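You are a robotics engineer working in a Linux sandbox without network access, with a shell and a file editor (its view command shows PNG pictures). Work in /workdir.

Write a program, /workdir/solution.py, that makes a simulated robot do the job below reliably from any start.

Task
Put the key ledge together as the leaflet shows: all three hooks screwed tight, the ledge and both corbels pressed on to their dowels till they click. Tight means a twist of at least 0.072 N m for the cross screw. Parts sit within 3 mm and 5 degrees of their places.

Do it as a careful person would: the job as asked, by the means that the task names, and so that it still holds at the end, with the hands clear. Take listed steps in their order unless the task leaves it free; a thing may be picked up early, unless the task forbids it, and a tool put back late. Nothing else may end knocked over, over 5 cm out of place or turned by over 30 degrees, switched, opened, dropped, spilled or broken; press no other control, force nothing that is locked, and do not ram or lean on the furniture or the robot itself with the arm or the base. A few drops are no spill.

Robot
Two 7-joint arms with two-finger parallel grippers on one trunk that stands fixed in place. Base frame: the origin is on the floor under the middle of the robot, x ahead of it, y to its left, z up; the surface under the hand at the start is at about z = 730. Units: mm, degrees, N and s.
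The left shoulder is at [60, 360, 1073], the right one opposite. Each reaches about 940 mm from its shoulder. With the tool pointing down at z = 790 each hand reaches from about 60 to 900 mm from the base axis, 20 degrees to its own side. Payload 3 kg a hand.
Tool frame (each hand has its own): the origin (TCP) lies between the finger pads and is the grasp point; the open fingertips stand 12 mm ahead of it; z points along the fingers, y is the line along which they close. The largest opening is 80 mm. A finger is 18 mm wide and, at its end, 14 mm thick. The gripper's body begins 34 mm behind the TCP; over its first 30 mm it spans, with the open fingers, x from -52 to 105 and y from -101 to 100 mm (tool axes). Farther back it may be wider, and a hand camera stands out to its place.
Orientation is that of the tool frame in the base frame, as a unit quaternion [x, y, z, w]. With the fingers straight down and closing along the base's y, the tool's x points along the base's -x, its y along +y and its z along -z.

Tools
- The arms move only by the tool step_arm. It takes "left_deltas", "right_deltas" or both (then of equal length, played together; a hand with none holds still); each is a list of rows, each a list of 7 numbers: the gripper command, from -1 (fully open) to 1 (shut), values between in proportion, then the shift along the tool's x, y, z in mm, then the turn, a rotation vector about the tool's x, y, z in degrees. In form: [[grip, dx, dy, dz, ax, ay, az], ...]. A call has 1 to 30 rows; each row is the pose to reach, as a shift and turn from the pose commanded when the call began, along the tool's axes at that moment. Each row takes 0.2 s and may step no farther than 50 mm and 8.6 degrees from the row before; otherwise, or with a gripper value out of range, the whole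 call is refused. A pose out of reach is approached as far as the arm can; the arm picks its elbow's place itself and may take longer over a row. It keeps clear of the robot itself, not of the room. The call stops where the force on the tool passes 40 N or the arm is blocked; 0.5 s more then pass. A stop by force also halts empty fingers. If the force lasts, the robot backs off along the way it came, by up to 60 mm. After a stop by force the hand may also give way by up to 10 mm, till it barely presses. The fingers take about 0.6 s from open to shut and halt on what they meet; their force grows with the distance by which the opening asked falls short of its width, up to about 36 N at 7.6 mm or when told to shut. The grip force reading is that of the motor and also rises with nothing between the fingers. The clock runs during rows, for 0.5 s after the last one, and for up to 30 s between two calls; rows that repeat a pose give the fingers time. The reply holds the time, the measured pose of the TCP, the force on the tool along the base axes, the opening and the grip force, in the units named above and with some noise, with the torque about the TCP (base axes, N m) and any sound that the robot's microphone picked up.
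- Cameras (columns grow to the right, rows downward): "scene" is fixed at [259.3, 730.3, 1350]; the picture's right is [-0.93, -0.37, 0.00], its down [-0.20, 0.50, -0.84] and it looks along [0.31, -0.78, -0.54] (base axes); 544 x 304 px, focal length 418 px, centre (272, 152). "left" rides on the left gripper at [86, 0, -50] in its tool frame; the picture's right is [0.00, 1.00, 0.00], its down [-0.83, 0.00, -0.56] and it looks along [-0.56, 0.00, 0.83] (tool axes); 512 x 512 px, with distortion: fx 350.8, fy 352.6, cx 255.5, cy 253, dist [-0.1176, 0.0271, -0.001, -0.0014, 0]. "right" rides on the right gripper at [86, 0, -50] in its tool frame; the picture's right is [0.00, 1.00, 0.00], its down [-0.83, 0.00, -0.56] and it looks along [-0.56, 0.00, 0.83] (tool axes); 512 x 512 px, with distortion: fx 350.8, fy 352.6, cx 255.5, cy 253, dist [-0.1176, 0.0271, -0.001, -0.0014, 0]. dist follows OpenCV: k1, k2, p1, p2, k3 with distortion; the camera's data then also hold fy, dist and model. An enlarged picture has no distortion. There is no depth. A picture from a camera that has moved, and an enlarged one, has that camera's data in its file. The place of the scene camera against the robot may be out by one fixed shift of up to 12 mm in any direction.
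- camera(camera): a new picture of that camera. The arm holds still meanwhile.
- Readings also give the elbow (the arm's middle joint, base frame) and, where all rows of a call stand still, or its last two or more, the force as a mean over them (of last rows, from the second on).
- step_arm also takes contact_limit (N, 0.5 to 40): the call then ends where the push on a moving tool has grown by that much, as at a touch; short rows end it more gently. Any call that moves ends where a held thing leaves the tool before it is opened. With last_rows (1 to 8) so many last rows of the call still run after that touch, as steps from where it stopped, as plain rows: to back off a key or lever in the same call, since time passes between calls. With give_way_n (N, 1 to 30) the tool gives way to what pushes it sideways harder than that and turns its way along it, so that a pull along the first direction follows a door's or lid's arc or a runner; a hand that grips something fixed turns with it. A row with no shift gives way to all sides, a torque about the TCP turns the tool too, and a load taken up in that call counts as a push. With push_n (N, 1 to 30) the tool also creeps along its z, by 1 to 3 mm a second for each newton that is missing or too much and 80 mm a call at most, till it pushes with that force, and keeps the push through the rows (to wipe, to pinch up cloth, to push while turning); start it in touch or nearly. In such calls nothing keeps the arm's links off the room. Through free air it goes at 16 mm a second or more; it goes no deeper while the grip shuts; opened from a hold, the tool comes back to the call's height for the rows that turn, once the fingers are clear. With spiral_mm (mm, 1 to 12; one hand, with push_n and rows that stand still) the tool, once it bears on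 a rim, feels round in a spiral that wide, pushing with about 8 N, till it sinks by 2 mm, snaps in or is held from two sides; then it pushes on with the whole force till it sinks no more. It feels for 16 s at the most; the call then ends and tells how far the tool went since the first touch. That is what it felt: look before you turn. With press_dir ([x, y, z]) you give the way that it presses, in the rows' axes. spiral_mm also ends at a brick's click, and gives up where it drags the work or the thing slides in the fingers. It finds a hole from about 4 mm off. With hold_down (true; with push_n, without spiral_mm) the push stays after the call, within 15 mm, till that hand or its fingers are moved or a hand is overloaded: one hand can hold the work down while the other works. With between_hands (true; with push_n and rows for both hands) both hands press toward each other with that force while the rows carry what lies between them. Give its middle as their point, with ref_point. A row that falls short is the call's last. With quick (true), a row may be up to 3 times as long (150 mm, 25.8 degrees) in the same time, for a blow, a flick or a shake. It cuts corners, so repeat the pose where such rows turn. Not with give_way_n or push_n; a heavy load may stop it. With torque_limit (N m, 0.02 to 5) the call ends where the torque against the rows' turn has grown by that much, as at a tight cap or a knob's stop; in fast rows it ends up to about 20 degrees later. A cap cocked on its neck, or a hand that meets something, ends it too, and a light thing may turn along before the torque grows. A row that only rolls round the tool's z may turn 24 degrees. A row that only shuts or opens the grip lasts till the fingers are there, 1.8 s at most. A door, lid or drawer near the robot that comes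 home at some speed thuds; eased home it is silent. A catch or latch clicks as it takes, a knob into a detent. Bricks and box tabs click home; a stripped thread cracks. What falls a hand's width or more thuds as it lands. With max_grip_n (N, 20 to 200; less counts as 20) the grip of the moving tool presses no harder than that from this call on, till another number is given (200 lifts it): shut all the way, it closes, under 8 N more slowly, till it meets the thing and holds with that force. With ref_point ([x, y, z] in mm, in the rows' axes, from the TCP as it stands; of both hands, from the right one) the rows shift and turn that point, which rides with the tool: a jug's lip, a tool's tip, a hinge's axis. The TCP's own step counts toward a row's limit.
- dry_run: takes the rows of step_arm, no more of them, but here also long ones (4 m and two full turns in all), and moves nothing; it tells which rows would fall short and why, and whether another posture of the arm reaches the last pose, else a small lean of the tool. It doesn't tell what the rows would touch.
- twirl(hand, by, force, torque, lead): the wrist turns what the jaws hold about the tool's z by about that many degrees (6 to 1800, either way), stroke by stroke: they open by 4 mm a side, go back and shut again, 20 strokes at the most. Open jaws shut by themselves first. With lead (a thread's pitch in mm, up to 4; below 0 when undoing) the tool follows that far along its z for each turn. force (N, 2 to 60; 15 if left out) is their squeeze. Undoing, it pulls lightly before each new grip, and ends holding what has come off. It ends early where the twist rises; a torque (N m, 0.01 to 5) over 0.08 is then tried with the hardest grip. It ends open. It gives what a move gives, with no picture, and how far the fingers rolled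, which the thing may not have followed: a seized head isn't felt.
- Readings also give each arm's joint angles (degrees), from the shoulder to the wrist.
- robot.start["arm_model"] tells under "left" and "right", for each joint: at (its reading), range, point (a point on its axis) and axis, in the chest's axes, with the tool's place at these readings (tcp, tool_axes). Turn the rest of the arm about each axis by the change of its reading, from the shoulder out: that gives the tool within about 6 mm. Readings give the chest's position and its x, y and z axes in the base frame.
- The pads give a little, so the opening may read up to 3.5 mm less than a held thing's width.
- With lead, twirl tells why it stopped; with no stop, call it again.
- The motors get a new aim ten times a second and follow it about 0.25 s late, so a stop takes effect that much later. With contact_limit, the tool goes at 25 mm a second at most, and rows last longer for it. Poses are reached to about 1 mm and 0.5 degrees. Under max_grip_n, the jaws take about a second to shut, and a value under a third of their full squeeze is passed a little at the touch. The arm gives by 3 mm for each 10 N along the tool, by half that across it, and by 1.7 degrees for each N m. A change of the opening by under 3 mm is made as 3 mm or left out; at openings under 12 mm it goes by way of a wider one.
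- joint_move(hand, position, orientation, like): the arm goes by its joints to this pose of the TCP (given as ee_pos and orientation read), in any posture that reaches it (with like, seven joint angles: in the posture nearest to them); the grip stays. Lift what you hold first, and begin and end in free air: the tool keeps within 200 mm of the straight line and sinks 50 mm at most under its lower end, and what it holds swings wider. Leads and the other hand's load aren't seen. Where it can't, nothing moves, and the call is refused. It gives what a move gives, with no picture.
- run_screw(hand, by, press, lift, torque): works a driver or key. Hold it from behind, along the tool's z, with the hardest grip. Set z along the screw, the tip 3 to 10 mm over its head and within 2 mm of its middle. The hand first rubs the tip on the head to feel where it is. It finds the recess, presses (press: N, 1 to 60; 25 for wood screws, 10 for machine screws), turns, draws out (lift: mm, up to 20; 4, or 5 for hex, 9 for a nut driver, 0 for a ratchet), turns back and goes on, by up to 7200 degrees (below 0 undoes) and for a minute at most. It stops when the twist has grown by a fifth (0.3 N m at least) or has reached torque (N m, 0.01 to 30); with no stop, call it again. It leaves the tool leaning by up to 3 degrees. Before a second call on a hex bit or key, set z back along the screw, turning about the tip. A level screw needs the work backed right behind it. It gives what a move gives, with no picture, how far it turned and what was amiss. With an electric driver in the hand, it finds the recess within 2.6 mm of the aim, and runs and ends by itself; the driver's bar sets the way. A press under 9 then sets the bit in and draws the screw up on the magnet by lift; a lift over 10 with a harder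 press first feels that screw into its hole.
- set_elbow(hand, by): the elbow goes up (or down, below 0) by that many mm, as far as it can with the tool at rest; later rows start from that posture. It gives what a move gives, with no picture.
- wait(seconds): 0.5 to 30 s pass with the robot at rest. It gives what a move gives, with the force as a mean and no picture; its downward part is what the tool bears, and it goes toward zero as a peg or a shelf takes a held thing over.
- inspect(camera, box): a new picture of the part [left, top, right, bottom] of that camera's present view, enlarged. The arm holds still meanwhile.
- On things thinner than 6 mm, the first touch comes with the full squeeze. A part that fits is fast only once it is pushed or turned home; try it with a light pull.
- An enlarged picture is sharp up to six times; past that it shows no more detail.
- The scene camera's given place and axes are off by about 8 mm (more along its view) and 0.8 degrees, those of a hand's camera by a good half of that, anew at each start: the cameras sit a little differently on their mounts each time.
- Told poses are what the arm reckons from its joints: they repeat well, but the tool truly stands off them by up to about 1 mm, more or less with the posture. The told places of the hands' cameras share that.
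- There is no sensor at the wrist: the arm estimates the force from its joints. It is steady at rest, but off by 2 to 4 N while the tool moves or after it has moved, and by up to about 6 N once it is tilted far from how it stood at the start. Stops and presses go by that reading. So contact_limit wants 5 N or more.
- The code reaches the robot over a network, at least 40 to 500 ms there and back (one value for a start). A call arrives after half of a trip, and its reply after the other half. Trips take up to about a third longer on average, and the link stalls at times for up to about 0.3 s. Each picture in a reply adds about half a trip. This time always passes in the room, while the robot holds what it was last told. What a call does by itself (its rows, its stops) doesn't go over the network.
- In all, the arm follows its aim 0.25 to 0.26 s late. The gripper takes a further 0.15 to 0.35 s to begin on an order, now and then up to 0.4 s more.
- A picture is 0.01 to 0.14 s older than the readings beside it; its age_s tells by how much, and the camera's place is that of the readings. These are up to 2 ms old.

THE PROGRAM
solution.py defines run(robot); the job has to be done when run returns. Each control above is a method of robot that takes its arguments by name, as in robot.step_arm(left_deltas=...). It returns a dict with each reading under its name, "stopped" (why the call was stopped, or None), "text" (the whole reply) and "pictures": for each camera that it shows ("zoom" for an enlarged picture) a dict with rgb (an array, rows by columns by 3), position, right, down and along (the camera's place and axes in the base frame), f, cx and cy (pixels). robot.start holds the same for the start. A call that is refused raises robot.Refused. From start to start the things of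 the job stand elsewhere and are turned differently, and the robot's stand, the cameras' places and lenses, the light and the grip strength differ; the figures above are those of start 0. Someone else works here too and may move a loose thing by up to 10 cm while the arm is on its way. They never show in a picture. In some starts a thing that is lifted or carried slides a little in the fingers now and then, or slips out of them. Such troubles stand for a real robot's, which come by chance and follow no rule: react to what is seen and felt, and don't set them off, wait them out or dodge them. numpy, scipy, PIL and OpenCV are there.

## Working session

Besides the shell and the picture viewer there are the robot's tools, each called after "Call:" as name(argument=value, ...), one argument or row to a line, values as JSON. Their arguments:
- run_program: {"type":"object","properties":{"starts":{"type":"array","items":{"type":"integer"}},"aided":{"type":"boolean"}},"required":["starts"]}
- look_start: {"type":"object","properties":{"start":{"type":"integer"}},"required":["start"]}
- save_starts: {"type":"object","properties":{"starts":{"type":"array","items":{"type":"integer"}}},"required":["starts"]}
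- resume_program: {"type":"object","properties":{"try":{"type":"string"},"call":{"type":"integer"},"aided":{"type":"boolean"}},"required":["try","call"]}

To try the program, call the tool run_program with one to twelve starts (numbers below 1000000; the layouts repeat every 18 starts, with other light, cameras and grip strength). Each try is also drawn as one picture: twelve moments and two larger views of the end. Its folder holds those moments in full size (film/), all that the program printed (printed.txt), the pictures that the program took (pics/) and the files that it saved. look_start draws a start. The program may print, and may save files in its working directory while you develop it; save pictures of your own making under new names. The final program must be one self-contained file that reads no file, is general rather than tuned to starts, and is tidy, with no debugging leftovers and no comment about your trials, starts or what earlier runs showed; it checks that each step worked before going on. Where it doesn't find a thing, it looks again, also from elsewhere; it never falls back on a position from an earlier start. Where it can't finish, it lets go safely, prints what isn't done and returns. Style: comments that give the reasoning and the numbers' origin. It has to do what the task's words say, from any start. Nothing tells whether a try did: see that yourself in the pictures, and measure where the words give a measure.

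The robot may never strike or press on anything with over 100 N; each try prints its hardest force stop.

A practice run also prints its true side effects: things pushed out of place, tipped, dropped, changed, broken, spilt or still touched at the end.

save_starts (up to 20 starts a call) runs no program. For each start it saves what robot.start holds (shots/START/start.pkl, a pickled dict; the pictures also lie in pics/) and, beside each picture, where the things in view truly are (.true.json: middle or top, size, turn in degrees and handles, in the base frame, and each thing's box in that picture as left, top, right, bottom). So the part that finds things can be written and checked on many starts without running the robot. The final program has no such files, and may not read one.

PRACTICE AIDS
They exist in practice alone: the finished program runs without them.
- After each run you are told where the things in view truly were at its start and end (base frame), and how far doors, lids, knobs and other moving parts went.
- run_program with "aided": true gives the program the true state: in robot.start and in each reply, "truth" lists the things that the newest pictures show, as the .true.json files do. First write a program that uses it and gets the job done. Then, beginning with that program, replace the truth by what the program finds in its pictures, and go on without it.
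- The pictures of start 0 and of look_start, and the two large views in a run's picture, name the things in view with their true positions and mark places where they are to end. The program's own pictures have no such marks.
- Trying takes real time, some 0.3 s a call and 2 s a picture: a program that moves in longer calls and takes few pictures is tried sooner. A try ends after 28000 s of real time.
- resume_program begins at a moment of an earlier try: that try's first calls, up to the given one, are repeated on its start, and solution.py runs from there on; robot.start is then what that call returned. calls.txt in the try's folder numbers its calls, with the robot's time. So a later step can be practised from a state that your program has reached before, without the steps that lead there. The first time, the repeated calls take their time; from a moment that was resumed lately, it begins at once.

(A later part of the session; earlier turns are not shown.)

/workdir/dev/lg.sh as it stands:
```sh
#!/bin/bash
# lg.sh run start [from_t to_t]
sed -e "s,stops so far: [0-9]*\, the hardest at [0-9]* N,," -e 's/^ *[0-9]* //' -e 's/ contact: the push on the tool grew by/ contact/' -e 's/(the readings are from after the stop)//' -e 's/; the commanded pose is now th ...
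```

```bash
cd /workdir; cat dev/x6.py; W=250 dev/lg.sh 030 42 | head -150
```

```text
LIMIT,CPU_LIMIT=1200,900
class Lab(Job):
    plan=None
    def next_part(self,kind,turn):
        loose=sorted((p for p in self.parts(kind) if p.seat is None and not p.lost),key=lambda p:(p.pose[2,2]<0.8,abs(p.pose[1,3]-self.bench.mat[1,3])))
        if not loose: raise Trouble('none')
        return loose[turn%len(loose)],SEATS[kind][1]
    def to_do(self):
        if self.bench is None or not self.bench.parts: return super().to_do()
        if self.plan is None:
            rng=np.random.default_rng(START); combos=list(product((10,16),(0,2.2),(0,1.3)))
            self.plan=[(*combos[i],rng.uniform(-15,55),rng.uniform(0,360)) for i in list(rng.permutation(8))+list(rng.permutation(8))]
        if not self.on_seat(HOOKS,HOOK_SEATS[1]): return [('hook',self.mount_hook)]
        if not self.on_seat(SCREWS,SCREW_SEATS[1]): return [('screw',self.insert_screw)]
        return [('stint',self.stint)] if self.plan and time.time()-T0<1040 else []
    def stint(self,turn):
        press,up,off,twist,way=self.plan.pop()
        hand=self.take_driver(); self.make_way(hand)
        self.aim_driver(hand,SCREW_SEATS[1],twist,up*Z+rot(Z,way)@X*off)
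        t=REC[0].t; z=hand.pose[2,3]; fz=hand.read('force')[2]
        reply=hand.call('run_screw',hand=hand.name,by=100,press=press,lift=4,torque=SCREW_TORQUE); hand.aim=hand.pose
        tip=apply(inv(self.bench.board@SCREW_SEATS[1])@hand.pose@hand.hold,DRIVER_TIP*Z)
        DEBUG('STINT',press,up,off,round(twist),round(way),round(z,1),fz,round(REC[0].t-t),reply['text'].split('turned: ')[1].split()[0],tip,reply['stopped'])
        hand.move(shifted(hand.aim,30*Z),step=6); hand.raise_elbow()
        if 'twist has' in reply['text']: self.plan=[]
def main(robot):
    REC[0]=robot; job=Lab(robot); job.work()
run=recorded(main)
t42 calibrated right [645.15 -133.08 738.4] [82.49 -0.22 -56.31] [0.85 0.82 0.89 0.83 0.74 0.81 0.78]
t81 calibrated left [644.69 -133.78 738.78] [82.47 2.45 -48.5] [0.89 0.93 0.91 0.86 0.65 0.9 0.81]
t81 classify [510.22 -306.5 750.16] ['hook 0.23 -227', 'screw 0.81 138', 'corbel 0.24 -112']
t98 classify [510.59 -306.8 750.22] ['screw 0.98 99']
t98 found screw [510.07 -306.91 751.13] [0. 0. 1.]
t98 classify [468.17 -54.51 742.11] ['hook 0.73 450', 'screw 0.45 -0', 'corbel 0.31 -196']
t98 found hook [481.05 -53.68 759.17] [-0. -0. 1.]
t98 classify [525.18 -114.5 750.14] ['hook 0.22 -388', 'screw 0.75 118', 'corbel 0.25 -289']
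t111 classify [523.74 -116.34 750.09] ['screw 0.98 99']
t111 found screw [522.91 -116.88 750.58] [0. -0. 1.]
t111 classify [468.2 -204.51 742.11] ['hook 0.72 418', 'screw 0.47 8', 'corbel 0.31 -186']
t111 found hook [481.19 -200.32 759.] [-0.01 0. 1.]
t111 classify [498.14 104.5 750.12] ['hook 0.28 -261', 'screw 0.70 106', 'corbel 0.22 -339']
t115 elbow right [1] [-19.3 29.7 48.3 126. -41.1 48.1 -19.4]
 [55 set_elbow t=116.3] right hand out of reach, approached as far as the arm can: row 1
t116 now [-1.9 23. 30.5 127.2 -28.3 42.9 -27.7]
t130 classify [495.96 99.21 749.1] ['screw 0.98 99']
t130 found screw [495.85 99.76 751.31] [0. -0. 1.]
t130 classify [678.1 263.54 742.11] ['hook 0.28 -279', 'corbel 0.27 -289', 'hook 0.33 -190', 'corbel 0.74 433']
t130 found corbel [705.22 234.53 739.92] [-0.01 1. -0.]
t130 classify [759.13 143.55 750.05] ['hook 0.84 658', 'corbel 0.32 -192']
t130 found hook [768.83 144.02 758.42] [-0.01 -0.01 1.]
t130 classify [588.13 152.52 750.1] ['corbel 0.92 484']
t130 found corbel [617.91 154.05 765.63] [0. -0. 1.]
t130 DONE hook 
 TRUE hook(481,-53,758)y98t0 hook(769,145,758)y129t0 hook(481,-200,758)y108t0 screw(496,100,749)y40t0 ledge(765,-133,772)y-90t0 screw(510,-307,749)y-97t0 corbel(618,155,765)y-104t0 corbel(705,236,740)y-64t90 screw(523,-117,749)y70t0 board(645,-133,75
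t130 leg left True 6 14 0.64 11.65 [-19. 0. 26.]
t141 sight hook [0.21 0.29 -0.1] [0.02 0.33 -0.62] 1.00 #1
t150 gripped left 13.80 14 [-0.21 0.13 0.] lean 0.00 [-0.4 -0.2 0.8]
t159 board [-0.54 0.36 0.09] -0.10 0.94 616.00 
t159 load hook [-0.28 -0. 0.01] [-0.05 0.08 -0.1] 0.97 13.80 #2
t162 board [0.1 -0.07 0.08] -0.11 0.90 908.00 
t162 load hook [0.03 0.09 -0.04] [0.31 0.2 0.12] 0.93 13.80 #3
 [84 step_arm t=174.9] stopped in row 13 (left hand): the force on the tool changed by as much as was asked
t176 lowered [0.09 0.06 6.05] [0.29 -0.54 -0.45] [-1.5 0.3 1.]
t182 board [0.02 -0.06 -0.09] -0.13 0.88 648.00 
t186 board [0.11 -0.23 0.01] -0.05 0.95 652.00 
t186 misfit hook [0.09 -0.53 1.21] [-2.4 0.15 -1.11] 0.49 #4
t186 TROUBLE the hook isn't at its seat 
 TRUE hook(481,-53,758)y98t0 hook(769,145,758)y129t0 hook(621,-132,776)y-88t12 ledge(765,-133,772)y-90t0 screw(510,-307,749)y-97t0 corbel(618,155,765)y-104t0 corbel(705,236,740)y-64t90 screw(523,-117,749)y70t0 board(645,-133,753)y-90t0 board(640,-133
t206 board [0.44 0.69 -0.29] -0.09 0.83 5760.00 
t206 review ledge [764.94 -133.61 738.49] 0.98 2112.00 
t206 review screwdriver [641.29 -423.44 749.75] 0.55 219.00 
t206 review hook [481.07 -53.59 738.87] 0.86 1114.00 
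t206 review hook [768.83 144.2 738.13] 0.76 256.00 
t206 review screw [510.1 -306.9 740.13] 0.71 232.80 
t206 review screw [522.94 -116.89 739.58] 0.77 314.40 
t206 review screw [495.89 99.75 740.31] 0.60 109.20 
t206 review corbel [703.48 207.58 740.01] 0.93 422.50 
t206 review corbel [617.9 153.97 738.63] 0.88 585.00 
t206 classify [606.19 -141.48 766.52] ['hook 0.40 -61', 'hook 0.35 -113']
t206 classify [606.19 -126.48 766.5] ['hook 0.56 131', 'hook 0.35 -115']
t220 classify [621.29 -131.73 775.59] ['hook 0.64 151', 'hook 0.37 -65']
t220 found hook [621.41 -131.31 776.07] [0. -0.08 1.]
t220 leg left False 2.50 20.22 0.00 0.27 [-0.01 -0.12 30.58]
t243 sight hook [0.72 0.69 -0.56] [-0.19 0.08 -0.31] 1.00 #5
t253 gripped left 13.30 20.22 [0.11 0.2 -0.] lean 0.27 [-1.9 1.6 -0.1]
 [120 step_arm t=265.7] stopped in row 11 (left hand): the force on the tool changed by as much as was asked
t266 put hook [0.08 -0.16 0.28] [-0.3 1.6 0.9]
t267 elbow left [0] [-6.4 48.9 43.7 113.2 -52.9 40.8 -64.3]
 [122 set_elbow t=268.5] left hand out of reach, approached as far as the arm can: row 1
t268 now [15.1 38.7 21.3 115.9 -26.5 30.3 -79.9]
t284 board [-0.19 -0.63 0.11] -0.02 0.92 4096.00 
t284 review ledge [764.94 -133.61 738.49] 0.94 1612.00 
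t284 review screwdriver [641.29 -423.44 749.75] 0.64 705.00 
t284 review hook [525.31 1.39 738.13] 0.72 1202.00 
t284 review hook [621.46 -132.9 755.83] 0.65 1020.00 
t284 review hook [768.83 144.2 738.13] 0.84 352.00 
t284 review screw [510.1 -306.9 740.13] 0.71 165.60 
t284 review screw [522.94 -116.89 739.58] 0.81 324.00 
t284 review screw [495.89 99.75 740.31] 0.73 314.40 
t284 review corbel [703.48 207.58 740.01] 0.98 305.00 
t284 review corbel [617.9 153.97 738.63] 0.97 987.50 
t284 leg right False 2.50 20.29 0.00 0.00 [-0. 0. 30.6]
t307 sight hook [0.22 1.35 1.09] [0.22 -0.46 6.47] 0.99 #6
t307 leg right False 2.50 18.27 0.00 0.00 [0. 0. 30.49]
t322 sight hook [-0.17 0.04 -0.29] [-0.2 0.2 0.45] 1.00 #7
t329 gripped right 13.30 18.27 [-0.38 0.03 0.08] lean 0.00 [-0.9 0. -0.2]
 [143 step_arm t=338.0] stopped in row 12 (right hand): the force on the tool changed by as much as was asked
t338 put hook [0.1 -0.18 0.9] [0.8 -0.9 1.8]
t358 board [0.04 0.19 0.07] -0.02 0.92 4140.00 
t358 review ledge [764.94 -133.61 738.49] 0.95 1676.00 
t358 review screwdriver [641.29 -423.44 749.75] 0.58 696.00 
t358 review hook [525.4 1.29 738.13] 0.88 1214.00 
t358 review hook [621.46 -132.9 755.83] 0.62 1020.00 
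t358 review hook [768.83 144.2 738.13] 0.82 376.00 
t358 review screw [510.1 -306.9 740.13] 0.68 163.20 
t358 review screw [522.94 -116.89 739.58] 0.80 324.00 
t358 review screw [495.89 99.75 740.31] 0.71 314.40 
t358 review corbel [703.48 207.58 740.01] 0.97 305.00 
t358 review corbel [617.9 153.97 738.63] 0.98 932.50 
t358 leg right False 2.50 18.34 0.00 0.00 [-0. 0. 30.49]
t381 sight hook [0.33 -0.02 0.6] [0.31 -0.37 0.15] 1.00 #8
t389 gripped right 13.30 18.34 [-0.1 -0.46 -0.02] lean 0.00 [-0.6 -0.5 0.7]
 [164 step_arm t=397.8] stopped in row 12 (right hand): the force on the tool changed by as much as was asked
t398 put hook [0.24 0.04 0.39] [-1. -1.4 -0.4]
t418 board [-0.2 -0.04 -0.17] -0.02 0.92 4100.00 
t418 review ledge [764.94 -133.61 738.49] 0.94 1656.00 
t418 review screwdriver [641.29 -423.44 749.75] 0.65 693.00 
t418 review hook [525.39 1.5 738.13] 0.85 1210.00 
t418 review hook [621.46 -132.9 755.83] 0.64 1022.00 
t418 review hook [768.83 144.2 738.13] 0.83 366.00 
t418 review screw [510.1 -306.9 740.13] 0.77 177.60 
t418 review screw [522.94 -116.89 739.58] 0.80 324.00 
t418 review screw [495.89 99.75 740.31] 0.68 313.20 
t418 review corbel [703.48 207.58 740.01] 0.99 305.00 
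t418 review corbel [617.9 153.97 738.63] 0.96 975.00 
t418 leg right False 2.50 18.42 0.00 0.00 [0. 0. 30.49]
t440 sight hook [-0.69 -0.11 0.6] [0.04 0.06 0.26] 0.98 #9
t449 gripped right 13.30 18.42 [0.49 0.02 0.08] lean 0.00 [-0.5 -0.5 -0.3]
 [186 step_arm t=457.7] stopped in row 12 (right hand): the force on the tool changed by as much as was asked
t458 put hook [0.16 -0.23 0.5] [-0.7 -1.5 -0.3]
t468 elbow left [6] [-20.4 -23.4 35.2 154.8 18. 44.1 4.5]
 [191 set_elbow t=468.9] left hand out of reach, approached as far as the arm can: row 1
t469 now [-9.6 -21.2 24. 155.1 11.2 42.9 9.5]
t480 board [0.19 -0.09 -0.31] -0.02 0.92 4100.00 
t480 review ledge [764.94 -133.61 738.49] 0.94 1364.00 
t480 review screwdriver [641.29 -423.44 749.75] 0.61 687.00 
t480 review hook [525.27 1.32 738.13] 0.86 1044.00 
t480 review hook [621.46 -132.9 755.83] 0.61 1026.00 
t480 review hook [768.83 144.2 738.13] 0.85 340.00 
t480 review screw [510.1 -306.9 740.13] 0.55 165.60 
t480 review screw [522.94 -116.89 739.58] 0.78 324.00 
t480 review screw [495.89 99.75 740.31] 0.73 315.60 
t480 review corbel [703.48 207.58 740.01] 0.98 305.00 
t480 review corbel [617.9 153.97 738.63] 0.98 975.00 
t480 leg right False 2.50 18.29 0.00 0.00 [-0. -0. 30.49]
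t502 sight hook [-0.19 0.39 0.44] [-0.4 0.41 0.4] 0.99 #10
t512 gripped right 13.30 18.29 [-0.33 0.65 0.74] lean 0.00 [-0.9 1.5 1.3]
 [211 step_arm t=520.8] stopped in row 12 (right hand): the force on the tool changed by as much as was asked
t521 put hook [-0.03 0.14 0.54] [-0.9 -0.1 0.3]
t526 elbow right [4] [-9.8 22.9 40.5 129.9 -26.5 35.3 13.8]
 [215 set_elbow t=526.8] right hand out of reach, approached as far as the arm can: row 1
t527 now [-2.7 20.8 33.5 130.3 -21. 34. 10.]
t532 elbow left [5] [-29.8 -26.5 38.4 154.8 21.6 47.5 -5.8]
 [218 set_elbow t=533.4] left hand out of reach, approached as far as the arm can: row 1
t533 now [-21.4 -24.2 29.7 155.1 15.9 46.1 -1.6]
t535 elbow left [2] [-17.4 -21.5 38.3 153.5 17.4 43.2 12.]
 [220 set_elbow t=536.0] left hand out of reach, approached as far as the arm can: row 1
t536 now [-4.8 -18.9 25.1 153.9 9.8 42. 17.5]
t547 board [-0.06 0.2 0.33] -0.02 0.92 4128.00 
t547 review ledge [764.94 -133.61 738.49] 0.95 1556.00 
t547 review screwdriver [641.29 -423.44 749.75] 0.58 687.00 
t547 review hook [525.13 1.64 738.13] 0.85 1212.00 
t547 review hook [621.46 -132.9 755.83] 0.62 1024.00 
t547 review hook [768.83 144.2 738.13] 0.83 324.00 
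t547 review screw [510.1 -306.9 740.13] 0.68 163.20 
t547 review screw [522.94 -116.89 739.58] 0.80 324.00 
t547 review screw [495.89 99.75 740.31] 0.71 315.60 
t547 review corbel [703.48 207.58 740.01] 0.98 305.00 
```

```bash
cd /workdir; cat src/j_job.py
```

```text
# -------------------------------------------------------------------- the job

SCREW_TORQUE = 0.15
PRESS_FORCE = 28     # push fits take 24 N at the most
MOST_STEPS, MOST_TURNS = 50, 7  # the job has 14 steps; the rest is for trying again
HANDLE_GRASP = frame((0, 0, DRIVER_BALANCE), rot(Y, -90))
BUTT_GRASP = frame((0, 0, DRIVER_BUTT + 33), rot(Z, 180))  # the butt rests against the palm

HOOK_SEATS = [frame((x, y, BOARD_TOP - POCKET_DEPTH)) for x, y in POCKETS]
SCREW_SEATS = [frame(hole) for hole in SCREW_HOLES]
SEATS = {HOOKS: HOOK_SEATS, SCREWS: SCREW_SEATS, CORBELS: [frame((*seat, BOARD_TOP)) for seat in CORBEL_SEATS],
         LEDGES: [frame((*LEDGE_SEAT, BOARD_TOP))]}


def handover_pose(worker):
    """Of the screwdriver between the hands: its butt points up toward the hand that works it."""
    z = unit((0, -worker.side, -1))
    y = -worker.side * X
    return frame((520, -80 * worker.side, 890) - DRIVER_BALANCE * z, np.array([np.cross(y, z), y, z]).T)


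def crookedness(tools, place, kind):
    """A push fit goes home only under a straight push: from an upright hand, midway between the dowels."""
    return (lean_of(tools) / 25) ** 2 + (np.linalg.norm((tools - place)[:, :2, 3], axis=1) / (kind.shape.size / 8)) ** 2


class Job(Porter):

    def __init__(self, robot):
        super().__init__(robot)
        self.tight = set()
        self.focus = None  # the part being worked on
        self.driver_home = None
        self.driver_out = False
        self.silent = {}   # parts that were pressed on without a click, and how often they were pressed again

    def parts(self, kind):
        return [part for part in self.bench.parts if part.kind is kind]

    def on_seat(self, kind, seat):
        return next((part for part in self.parts(kind)
                     if part.seat is not None and np.linalg.norm((part.seat - seat)[:2, 3]) < 10), None)

    # ---- mounting

    def next_part(self, kind, turn):
        """A loose part and a free seat. Both are paired from left to right, which keeps the ways short."""
        loose = sorted((part for part in self.parts(kind) if part.seat is None and not part.lost),
                       key=lambda part: -part.pose[1, 3])
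        seats = [seat for seat in SEATS[kind] if not self.on_seat(kind, seat)]
        if not loose:
            raise Trouble(f'no loose {kind.name} is in sight')
        return loose[turn % len(loose)], seats[turn % len(loose)]

    def bring(self, part, seat, hover):
        """Fetches a part and holds it near its seat, shifted by hover (board axes).
        Gives the hand, and the seat with the turn that suits it."""
        bench = self.bench
        self.focus = part

        def fuss(tools):
            """An upright hand sees the seat best and presses straightest. From
            behind a hook's curl the camera sees neither its plate nor its hole."""
            if part.kind in (CORBELS, LEDGES):
                return crookedness(tools, bench.board @ seat, part.kind)
            return np.where(tools[:, :3, 0] @ bench.board[:3, 0] < 0, np.inf, (lean_of(tools) / 25) ** 2)

        hand = self.fetch(part, self.station(part, bench.board @ seat, fuss=fuss))
        seat = spun(seat, (inv(bench.board) @ hand.leg.target)[:3, 1])
        tool = lambda shift: bench.board @ shifted(seat, shift) @ inv(hand.hold)
        self.travel(hand, tool(hover + 20 * Z))
        views = []
        for stop in (hover, hover * Z):
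            views.append(hand.picture())
            self.locate_board(views, apply(bench.board, seat[:3, 3]))
            self.measure_load(hand)
            if bench.relief(part).room(apply(tool(0 * Z), finger_points(hand.gap))) < -1 or lean_of(tool(0 * Z)) > 60:
                raise Trouble(f'the {part.kind.name} has slid too far in the fingers')
            hand.move(shifted(tool(stop), Z * max(hand.aim[2, 3] - tool(stop)[2, 3], 0)), tool(stop), step=12, settle=3)
        return hand, seat

    def lower(self, hand, target, start, end, step=0.7):
        """Lets the load down on its target from height start till it touches; gives its height then."""
        tool = target @ inv(hand.hold)
        hand.move(shifted(tool, start * Z), step=8)
        hand.trim(tool)
        miss = hand.pose[:3, 3] - tool[:3, 3]
        hand.touch((end - start) * Z, 5, step)
        hand.call('wait', seconds=0.5)
        DEBUG('lowered', miss, hand.pose[:3, 3] - tool[:3, 3], hand.read('force'))
        return hand.pose[2, 3] - tool[2, 3]

    def misfit(self, hand, part, seat, slack):
        """The pose of a part against its seat, as the hand sees it from where it is and from a side."""
        bench = self.bench
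        views, middle = [], apply(bench.board @ seat, part.shape.middle)
        swung = [(frame(middle, rot(Z, turn)) @ frame(-middle) @ hand.aim, turn) for turn in (75, -75, 50, -50, 25, -25)]
        swung = [tool for tool, turn in sorted(swung, key=lambda pair: hand.strain(pair[0]) - abs(pair[1]) / 15)]
        for tool in [None, *islice((tool for tool in swung if next(self.routes(hand, tool), None)), 1)]:
            if tool is not None:
                self.travel(hand, tool)
            self.locate_board([hand.picture()], middle)
            view = hand.zoom(apply(bench.board @ seat, part.shape.corners), 12)
            view.tool = inv(bench.board) @ view.tool  # the arm's error differs between the two
            views.append(view)
        others = [(shape, inv(bench.board) @ pose) for shape, pose in bench.solids(part)]
        match = max((refine(views, part.shape, start, slack, reaches, others)
                     for start, reaches in ((seat, FINE[1:]), (shifted(seat, 2 * Z), (4,) + FINE))), key=lambda match: match.share)
        DEBUG('misfit', part.kind.name, (inv(seat) @ match.pose)[:3, 3], turn_vector(inv(seat) @ match.pose), match.share, view=views[-1], show=[(part.shape, match.pose)])
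        part.pose, part.lost = bench.board @ match.pose, match.share < 0.6
        if part.lost:
            raise Trouble(f"the {part.kind.name} isn't at its seat")
        return inv(seat) @ match.pose

    def mount_hook(self, turn):
        """The pocket is only 0.6 mm larger than the hook all round. So the hook goes in tipped, its lowest
        corner about 2 mm from both walls; it is slid into the pocket's corner and then falls flat."""
        hook, seat = self.next_part(HOOKS, turn)
        side = np.copysign(1, hook.pose[1, 3])  # the hand leans toward its own shoulder
        corner, inward = np.array([-HOOK_END, side * HOOK_SIDE, 0]), np.array([1.7, -side * 1.4, 0])
        tipped = lambda share: seat @ frame(corner + share * inward, rot(Y, -6) @ rot(X, -side * 10)) @ frame(-corner)
        hand, _ = self.bring(hook, tipped(1), 14 * Z)
        for share in (1, 1.9, 2.8):
            height = self.lower(hand, self.bench.board @ tipped(share), 6, -3)
            if height < 0.7 * POCKET_DEPTH:
                break
            hand.move(shifted(hand.aim, 3 * Z))
        hand.move(shifted(self.bench.board @ tipped(-0.9) @ inv(hand.hold), height * Z), step=1)
        self.release(hand, 45)
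        misfit = self.misfit(hand, hook, seat, (2, 2, 2, 4, 4, 3))
        # With one end on the rim it would be tipped by 3.6 degrees.
        if misfit[2, 3] > 1.9 or angle(misfit[:3, 2], Z) > 1.8 or np.linalg.norm(misfit[:2, 3]) > 2:
            raise Trouble("the hook isn't down in its pocket")
        hook.seat = seat

    def hole_seen(self, hand, seat):
        """The seat of a screw as the hook's hole shows it, for the hook has some play in its pocket."""
        bench = self.bench
        hook = self.on_seat(HOOKS, seat @ frame(-HOOK_HOLE * np.linalg.inv(seat[:3, :3]) @ X))
        place = bench.place_of(hook)
        view = hand.zoom(apply(place, box_corners((-6, 24), (-9, 9), (0, HOOK_PLATE))), 8)
        others = [(hand.load.shape, view.tool @ hand.hold)] if hand.load else []
        match = refine([view], HOOK, place, [1.5, 1.5, 0.5, 0.2, 0.2, 1], FINE[1:] + (0.4,), others)
        DEBUG('hole', (match.pose - place)[:3, 3], match.share, view=view, show=[(HOOK, match.pose)] + others)
        if match.share < 0.5:
            hook.pose, hook.seat = place, None
            raise Trouble('a hook has left its pocket')
        hole = (HOOK_HOLE, 0, HOOK_PLATE)
        return shifted(bench.board @ seat, apply(match.pose, hole) - apply(place, hole)), view

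    def insert_screw(self, turn):
        screw, seat = self.next_part(SCREWS, turn)
        hand, seat = self.bring(screw, seat, (SCREW_DROP + 10) * Z)
        target, _ = self.hole_seen(hand, seat)
        for _ in range(5):
            if self.lower(hand, target, SCREW_DROP + 3, -4) < SCREW_DROP - 6:
                break
            # The tip stands on the plate. As both are at one height, one picture tells how far it is from the hole.
            self.measure_load(hand)
            hole, view = self.hole_seen(hand, seat)
            tip = apply(view.tool, hand.hold[:3, 3])
            seen = view.on_level(view.project(tip), hole[2, 3] + SCREW_DROP)[0]
            target = shifted(hole, (tip - seen) * (1, 1, 0))
            DEBUG('tip', seen - hole[:3, 3])
            self.back_off(hand, 4)
        else:
            raise Trouble("the screw doesn't find its hole")
        self.release(hand, 45)
        misfit = self.misfit(hand, screw, seat, (1, 1, 2, 1, 1, 0.01))
        if np.linalg.norm(misfit[:2, 3]) > 3 or misfit[2, 3] > 4:
            raise Trouble("the screw isn't in its hole")
        screw.seat = seat

    def press(self, hand, force, way=24):
        hand.play([shifted(hand.aim, -k * Z) for k in range(1, way + 1)], contact_limit=force)

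    def press_on(self, kind, turn):
        """Presses a corbel or the ledge on to its dowels till it clicks."""
        part, seat = self.next_part(kind, turn)
        if kind is LEDGES:
            self.focus = part
            self.stand_up(part)
        # The ledge passes the corbels with 1 mm to spare, so it comes in from behind.
        hand, seat = self.bring(part, seat, (DOWEL_HEIGHT + 8) * Z + 14 * X * (kind is LEDGES))
        target, clicks = self.bench.board @ seat, hand.clicks
        height = lambda: (hand.pose @ hand.hold - target)[2, 3]
        if self.lower(hand, target, DOWEL_HEIGHT + 3, -1, 1.2) > DOWEL_HEIGHT / 2:
            self.press(hand, PRESS_FORCE / 2)  # the dowels' tapered ends draw the loose board into line
            DEBUG('nudged', height())
        if height() > DOWEL_HEIGHT / 2:
            hand.play([hand.aim] * 3, push_n=PRESS_FORCE, spiral_mm=6, press_dir=list(hand.aim[:3, :3].T @ -Z))
            DEBUG('spiralled', height())
        if hand.clicks == clicks and height() > DOWEL_HEIGHT / 2:
            raise Trouble(f"the {kind.name} doesn't find its dowels")
        if hand.clicks == clicks:
            self.press(hand, PRESS_FORCE)
        DEBUG('pressed', (hand.pose @ hand.hold - target)[:3, 3], hand.read('force'), hand.clicks - clicks)
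        self.release(hand, 45)
        if hand.clicks == clicks:
            misfit = self.misfit(hand, part, seat, (2, 2, 3, 2, 2, 2))
            if misfit[2, 3] > 4.5 or abs(misfit[0, 3]) > 3 or turn_between(misfit, frame()) > 4:
                raise Trouble(f"the {kind.name} isn't on its dowels")
            self.silent[part] = 0
        part.seat = seat

    def press_home(self, part, turn):
        """Takes a new, straight grip on a part that sits on its dowels without having clicked, and presses harder."""
        self.focus, place = part, self.bench.place_of(part)
        self.silent[part] += 1
        part.pose = place
        station = self.station(part, place, fuss=lambda tools: 4 * crookedness(tools, place, part.kind))
        leg = self.leg = self.reachable(part, legs(part.kind, station, station, self.hands, list))
        hand, clicks = leg.hand, leg.hand.clicks
        if not self.grip(part, leg):
            raise Trouble(f"the {part.kind.name} isn't at its seat")
        try:
            self.press(hand, PRESS_FORCE + 3 * self.silent[part])
        finally:
            self.release(hand, 45)
        DEBUG('pressed home', hand.clicks - clicks)
        if hand.clicks > clicks:
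            del self.silent[part]

    # ---- the screwdriver

    def hand_over(self, giver, taker, worker):
        """Passes the screwdriver between a hand that holds it by the side and the worker, which holds it from behind."""
        driver, place = giver.load, handover_pose(worker)
        grasp, giver_grasp = (BUTT_GRASP, HANDLE_GRASP) if taker is worker else (HANDLE_GRASP, BUTT_GRASP)
        self.park(taker)
        spin = spun(place, (place @ giver_grasp)[:3, 1] * np.sign(giver.hold[1, 1]))
        self.travel(giver, spin @ inv(giver.hold))
        self.measure_load(giver)
        giver.move(spin @ inv(giver.hold))
        taker.open()
        taker.move(place @ grasp @ frame(-160 * Z), place @ grasp @ frame(-70 * Z), settle=3)
        pose = spun(giver.pose @ giver.hold, place[:3, 1])
        view = taker.zoom(apply(pose, DRIVER.corners))
        match = refine([view], DRIVER, pose, [2, 2, 2, 1, 1, 1], (4,) + FINE, giver.body)
        DEBUG('handover', (match.pose - pose)[:3, 3], angle(match.pose[:3, 2], pose[:3, 2]), match.share, view=view, show=[(DRIVER, match.pose)])
        if match.share < 0.45 or not giver.holding:
            raise Trouble("the screwdriver isn't seen in the other hand")
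        pose = spun(match.pose, place[:3, 1])
        tool = pose @ grasp
        taker.move(tool @ frame(-40 * Z), step=15)
        taker.touch(40 * tool[:3, 2], 10, 4)
        DEBUG('taker at', (inv(tool) @ taker.pose)[:3, 3])
        taker.shut()
        taker.load, taker.leg = driver, giver.leg._replace(hand=taker, grasp=grasp, width=32)
        taker.hold = squared(inv(taker.pose) @ pose, grasp)
        DEBUG('taken', taker.gap, taker.read('force'), giver.read('force'))
        if not taker.holding:
            taker.load = None
            raise Trouble("the other hand didn't get the screwdriver")
        giver.open(60)
        giver.load = None
        giver.move(giver.aim @ frame(-110 * Z), step=25)
        self.park(giver)

    def driving_pose(self, hand, tip, point, twist=0):
        """The upright tool pose that puts the bit's tip (tool frame) at a point. The camera
        looks from the side, where no hook hides the screw."""
        tool = min((frame(point - upright(yaw) @ tip, upright(yaw)) for yaw in (-90, 90)), key=hand.strain)
        return frame(point, rot(Z, twist)) @ frame(-point) @ tool

    def take_driver(self):
        """Has the screwdriver put into the hand that reaches all screws best, and gives that hand."""
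        driver = self.focus = self.parts(DRIVERS)[0]
        holder = next((hand for hand in self.hands if hand.load is driver), None)
        self.driver_out = True
        if holder and holder.hold[2, 2] > 0.9:
            # Each stint of turning tips the handle a little farther between the pads; a new grip sets it straight.
            if np.linalg.norm(apply(holder.hold, DRIVER_TIP * Z)[:2]) > 4.5:
                self.hand_over(holder, self.other(holder), holder)
                self.hand_over(self.other(holder), holder, holder)
            return holder
        heads = [apply(self.bench.board, seat[:3, 3]) + SCREW_LENGTH * Z for seat in SCREW_SEATS]
        tip = (DRIVER_TIP - BUTT_GRASP[2, 3]) * Z
        # The right hand picks the screwdriver up, so the left gets it with less ado.
        worker = min(self.hands, key=lambda hand: (hand is self.right) * 1.0 + max(
            hand.strain(self.driving_pose(hand, tip, head + 20 * Z)) for head in heads))
        giver = self.other(worker)
        if not holder:
            if driver.lost:
                raise Trouble("the screwdriver isn't in sight")
            if self.driver_home is None:
                self.driver_home = driver.pose
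            place = handover_pose(worker)
            across = (place @ HANDLE_GRASP)[:3, :3]
            goal = Station(DRIVERS, [place], self.hands, self.bench.relief(driver), lambda tools: np.where(
                np.einsum('nij,ij->n', tools[:, :3, :3], across) > 1 + 2 * np.cos(np.radians(11)), 0, np.inf))
            goal.costs[self.hands.index(worker)] = np.inf
            holder = self.fetch(driver, goal)
        self.hand_over(holder, worker, worker)
        return worker

    def aim_driver(self, hand, seat, twist, offset=0 * Z):
        """Sets the tip 8.5 mm over a seated screw's head; the head stands up to 5 mm higher."""
        bench = self.bench
        tip = lambda: apply(hand.hold, DRIVER_TIP * Z)
        over = lambda place, height, twist=0: self.driving_pose(
            hand, tip(), place[:3, 3] + Z * (SCREW_DROP + 4 + height), twist)
        self.travel(hand, over(bench.board @ seat, 45))
        self.measure_load(hand)
        self.locate_board([hand.picture()], apply(bench.board, seat[:3, 3]))
        hand.move(over(bench.board @ seat, 45), over(bench.board @ seat, 24), step=15, settle=3)
        place, view = self.hole_seen(hand, seat)
        hook = bench.board @ frame(seat[:3, 3] + (-HOOK_HOLE, 0, SCREW_DROP - HOOK_PLATE))
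        match = max((refine([view], SCREW, shifted(place, -sunk * Z), [0.5, 0.5, 1.5, 0.5, 0.5, 0.01], FINE[2:] + (0.3,),
                            [(HOOK, hook), (BOARD, bench.board), (DRIVER, view.tool @ hand.hold)])
                     for sunk in (0, 2.5, 5)), key=lambda match: match.share)
        DEBUG('head', (match.pose - place)[:3, 3], match.share, 'tip', tip(), view=view, show=[(SCREW, match.pose)])
        if match.share < 0.5:
            screw = self.on_seat(SCREWS, seat)
            screw.pose, screw.seat, screw.lost = place, None, True
            raise Trouble('a screw has left its hole')
        tool = shifted(over(place, 8.5, twist), offset)
        hand.move(over(place, 24, twist), tool, step=8)
        hand.trim(tool)

    def tighten(self, turn):
        """A screw takes six turns, and one stint of run_screw makes about two. Each stint
        starts at another angle, as the bit is slow to find the recess from some."""
        n = next(n for n in range(len(SCREW_SEATS)) if n not in self.tight)
        for stint in range(9):
            hand = self.take_driver()
            self.make_way(hand)
            self.aim_driver(hand, SCREW_SEATS[n], 22 * (stint % 3))
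            reply = hand.call('run_screw', hand=hand.name, by=7200, press=10, lift=4, torque=SCREW_TORQUE)
            hand.aim = hand.pose
            tip = apply(inv(self.bench.board @ SCREW_SEATS[n]) @ hand.pose @ hand.hold, DRIVER_TIP * Z)
            DEBUG('driven', tip, attitude(hand.pose))
            hand.move(shifted(hand.aim, 30 * Z), step=6)
            hand.raise_elbow()
            # The twist must have risen with the head down on the plate; the bit then ends 2 mm over the plate.
            if 'twist has' in reply['text'] and tip[2] < SCREW_DROP + 4:
                self.tight.add(n)
                return
            if reply['stopped']:
                DEBUG('odd stop', reply['stopped'])
        raise Trouble("the screw doesn't get tight")

    def return_driver(self, turn):
        driver = self.focus = self.parts(DRIVERS)[0]
        home = self.driver_home
        hand = next((hand for hand in self.hands if hand.load is driver), None)
        if hand and hand.hold[2, 2] > 0.9:
            self.hand_over(hand, self.other(hand), hand)
            hand = self.other(hand)
        if hand:
            self.set_down(hand, home)
        elif driver.lost:
            raise Trouble("the screwdriver isn't in sight")
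        at_home = lambda: np.linalg.norm((driver.pose - home)[:3, 3]) < 20 and angle(driver.pose[:3, 2], home[:3, 2]) < 12
        if not at_home():
            hand = self.fetch(driver, self.station(driver, home))
            self.put(hand, hand.leg.target)
        if hand:
            match = self.sight(hand, driver, driver.pose, [4, 4, 1.5, 3, 3, 4])
            driver.pose, driver.lost = match.pose, match.share < 0.5
        if driver.lost or not at_home():
            raise Trouble("the screwdriver isn't back in its place")
        self.driver_out = False

    # ---- the order of things

    def to_do(self):
        """What is left, in the leaflet's order, as pairs of words and the step that does one piece of it."""
        if self.bench is None or not self.bench.parts:
            return [('find the kit and put it together', lambda turn: self.survey())]
        loose = lambda kind: sum(part.seat is None for part in self.parts(kind))
        steps = [(loose(HOOKS), f'set {loose(HOOKS)} hook(s) into the pockets', self.mount_hook),
                 (loose(SCREWS), f'put {loose(SCREWS)} screw(s) in', self.insert_screw),
                 (len(self.tight) < 3, f'tighten {3 - len(self.tight)} screw(s)', self.tighten),
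                 *((tries < 3, f'press a {part.kind.name} home', partial(self.press_home, part))
                   for part, tries in self.silent.items()),
                 (loose(CORBELS), f'press {loose(CORBELS)} corbel(s) on', partial(self.press_on, CORBELS)),
                 (loose(LEDGES), 'press the ledge on', partial(self.press_on, LEDGES))]
        steps = [(words, step) for left, words, step in steps if left]
        if self.driver_out:
            steps.insert(int(bool(steps) and steps[0][1] == self.tighten), ('put the screwdriver back', self.return_driver))
        return steps

    def free_hands(self):
        """Gets the hands away from the work, and puts back what they hold but for the screwdriver."""
        for hand in self.hands:
            hand.aim = hand.pose
            part = hand.load
            if part and not hand.holding:
                part.pose, part.lost, hand.load = hand.pose @ hand.hold, True, None
            if not hand.load and hand.gap < 70:
                hand.open(max(hand.gap, hand.leg.width if hand.leg else 0) + 8)
            if hand.pose[2, 3] < self.bench.mat[2, 3] + 130:
                with suppress(Trouble):
                    self.back_off(hand, 30 if hand.load else 60)
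                hand.aim = hand.pose
        for hand in self.hands:
            if hand.load and hand.load.kind is not DRIVERS:
                self.set_down(hand, hand.leg.source)

    def recover(self, turn):
        """Frees the hands and looks at the bench again."""
        self.free_hands()
        for part in self.bench.parts:
            if (part.lost or part is self.focus) and part.pose is not None and all(hand.load is not part for hand in self.hands):
                self.look_round(part)
        if any(part.lost for part in self.bench.parts):
            self.look_everywhere(turn)
        for screw, seat in product(self.parts(SCREWS), SCREW_SEATS):  # it may have fallen into its hole
            if (screw.seat is None and not screw.lost and not self.on_seat(SCREWS, seat) and screw.pose[2, 2] > 0.95
                    and np.linalg.norm((screw.pose - self.bench.board @ seat)[:3, 3]) < 4):
                screw.seat = seat

    def work(self):
        """Does step after step. After a trouble it looks round and tries again, in another way if there is one."""
        turn = 0
        for _ in range(MOST_STEPS):
            if turn > MOST_TURNS or not self.to_do():
                break
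            try:
                if turn and self.bench and self.bench.parts:
                    self.recover(turn)
                self.leg = None
                self.to_do()[0][1](turn)
                turn, self.failed = 0, []
                DEBUG('DONE', self.to_do()[0][0] if self.to_do() else 'all')
            except Exception as trouble:
                print(f'Trouble: {trouble}.')
                DEBUG('TROUBLE', trouble, trouble=trouble)
                turn += 1
                if self.leg and not (isinstance(trouble, Slip) and turn < 3):  # a slip is seldom the grasp's fault
                    self.failed.append(self.leg)

    def clear_away(self):
        """Leaves the hands empty and clear of the work, whether the job is done or not."""
        if self.bench is None:
            return
        for _ in range(3):
            with suppress(Exception):
                self.free_hands()
                if any(hand.load for hand in self.hands):
                    self.return_driver(0)
                for hand in self.hands:
                    self.park(hand)
                return


def run(robot):
    job = Job(robot)
    job.work()
    job.clear_away()
    left = [words for words, _ in job.to_do()] + [f'no click was heard from a {part.kind.name}' for part in job.silent]
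    print('Not done: ' + '; '.join(left) + '.' if left else 'The key ledge is put together.')
```

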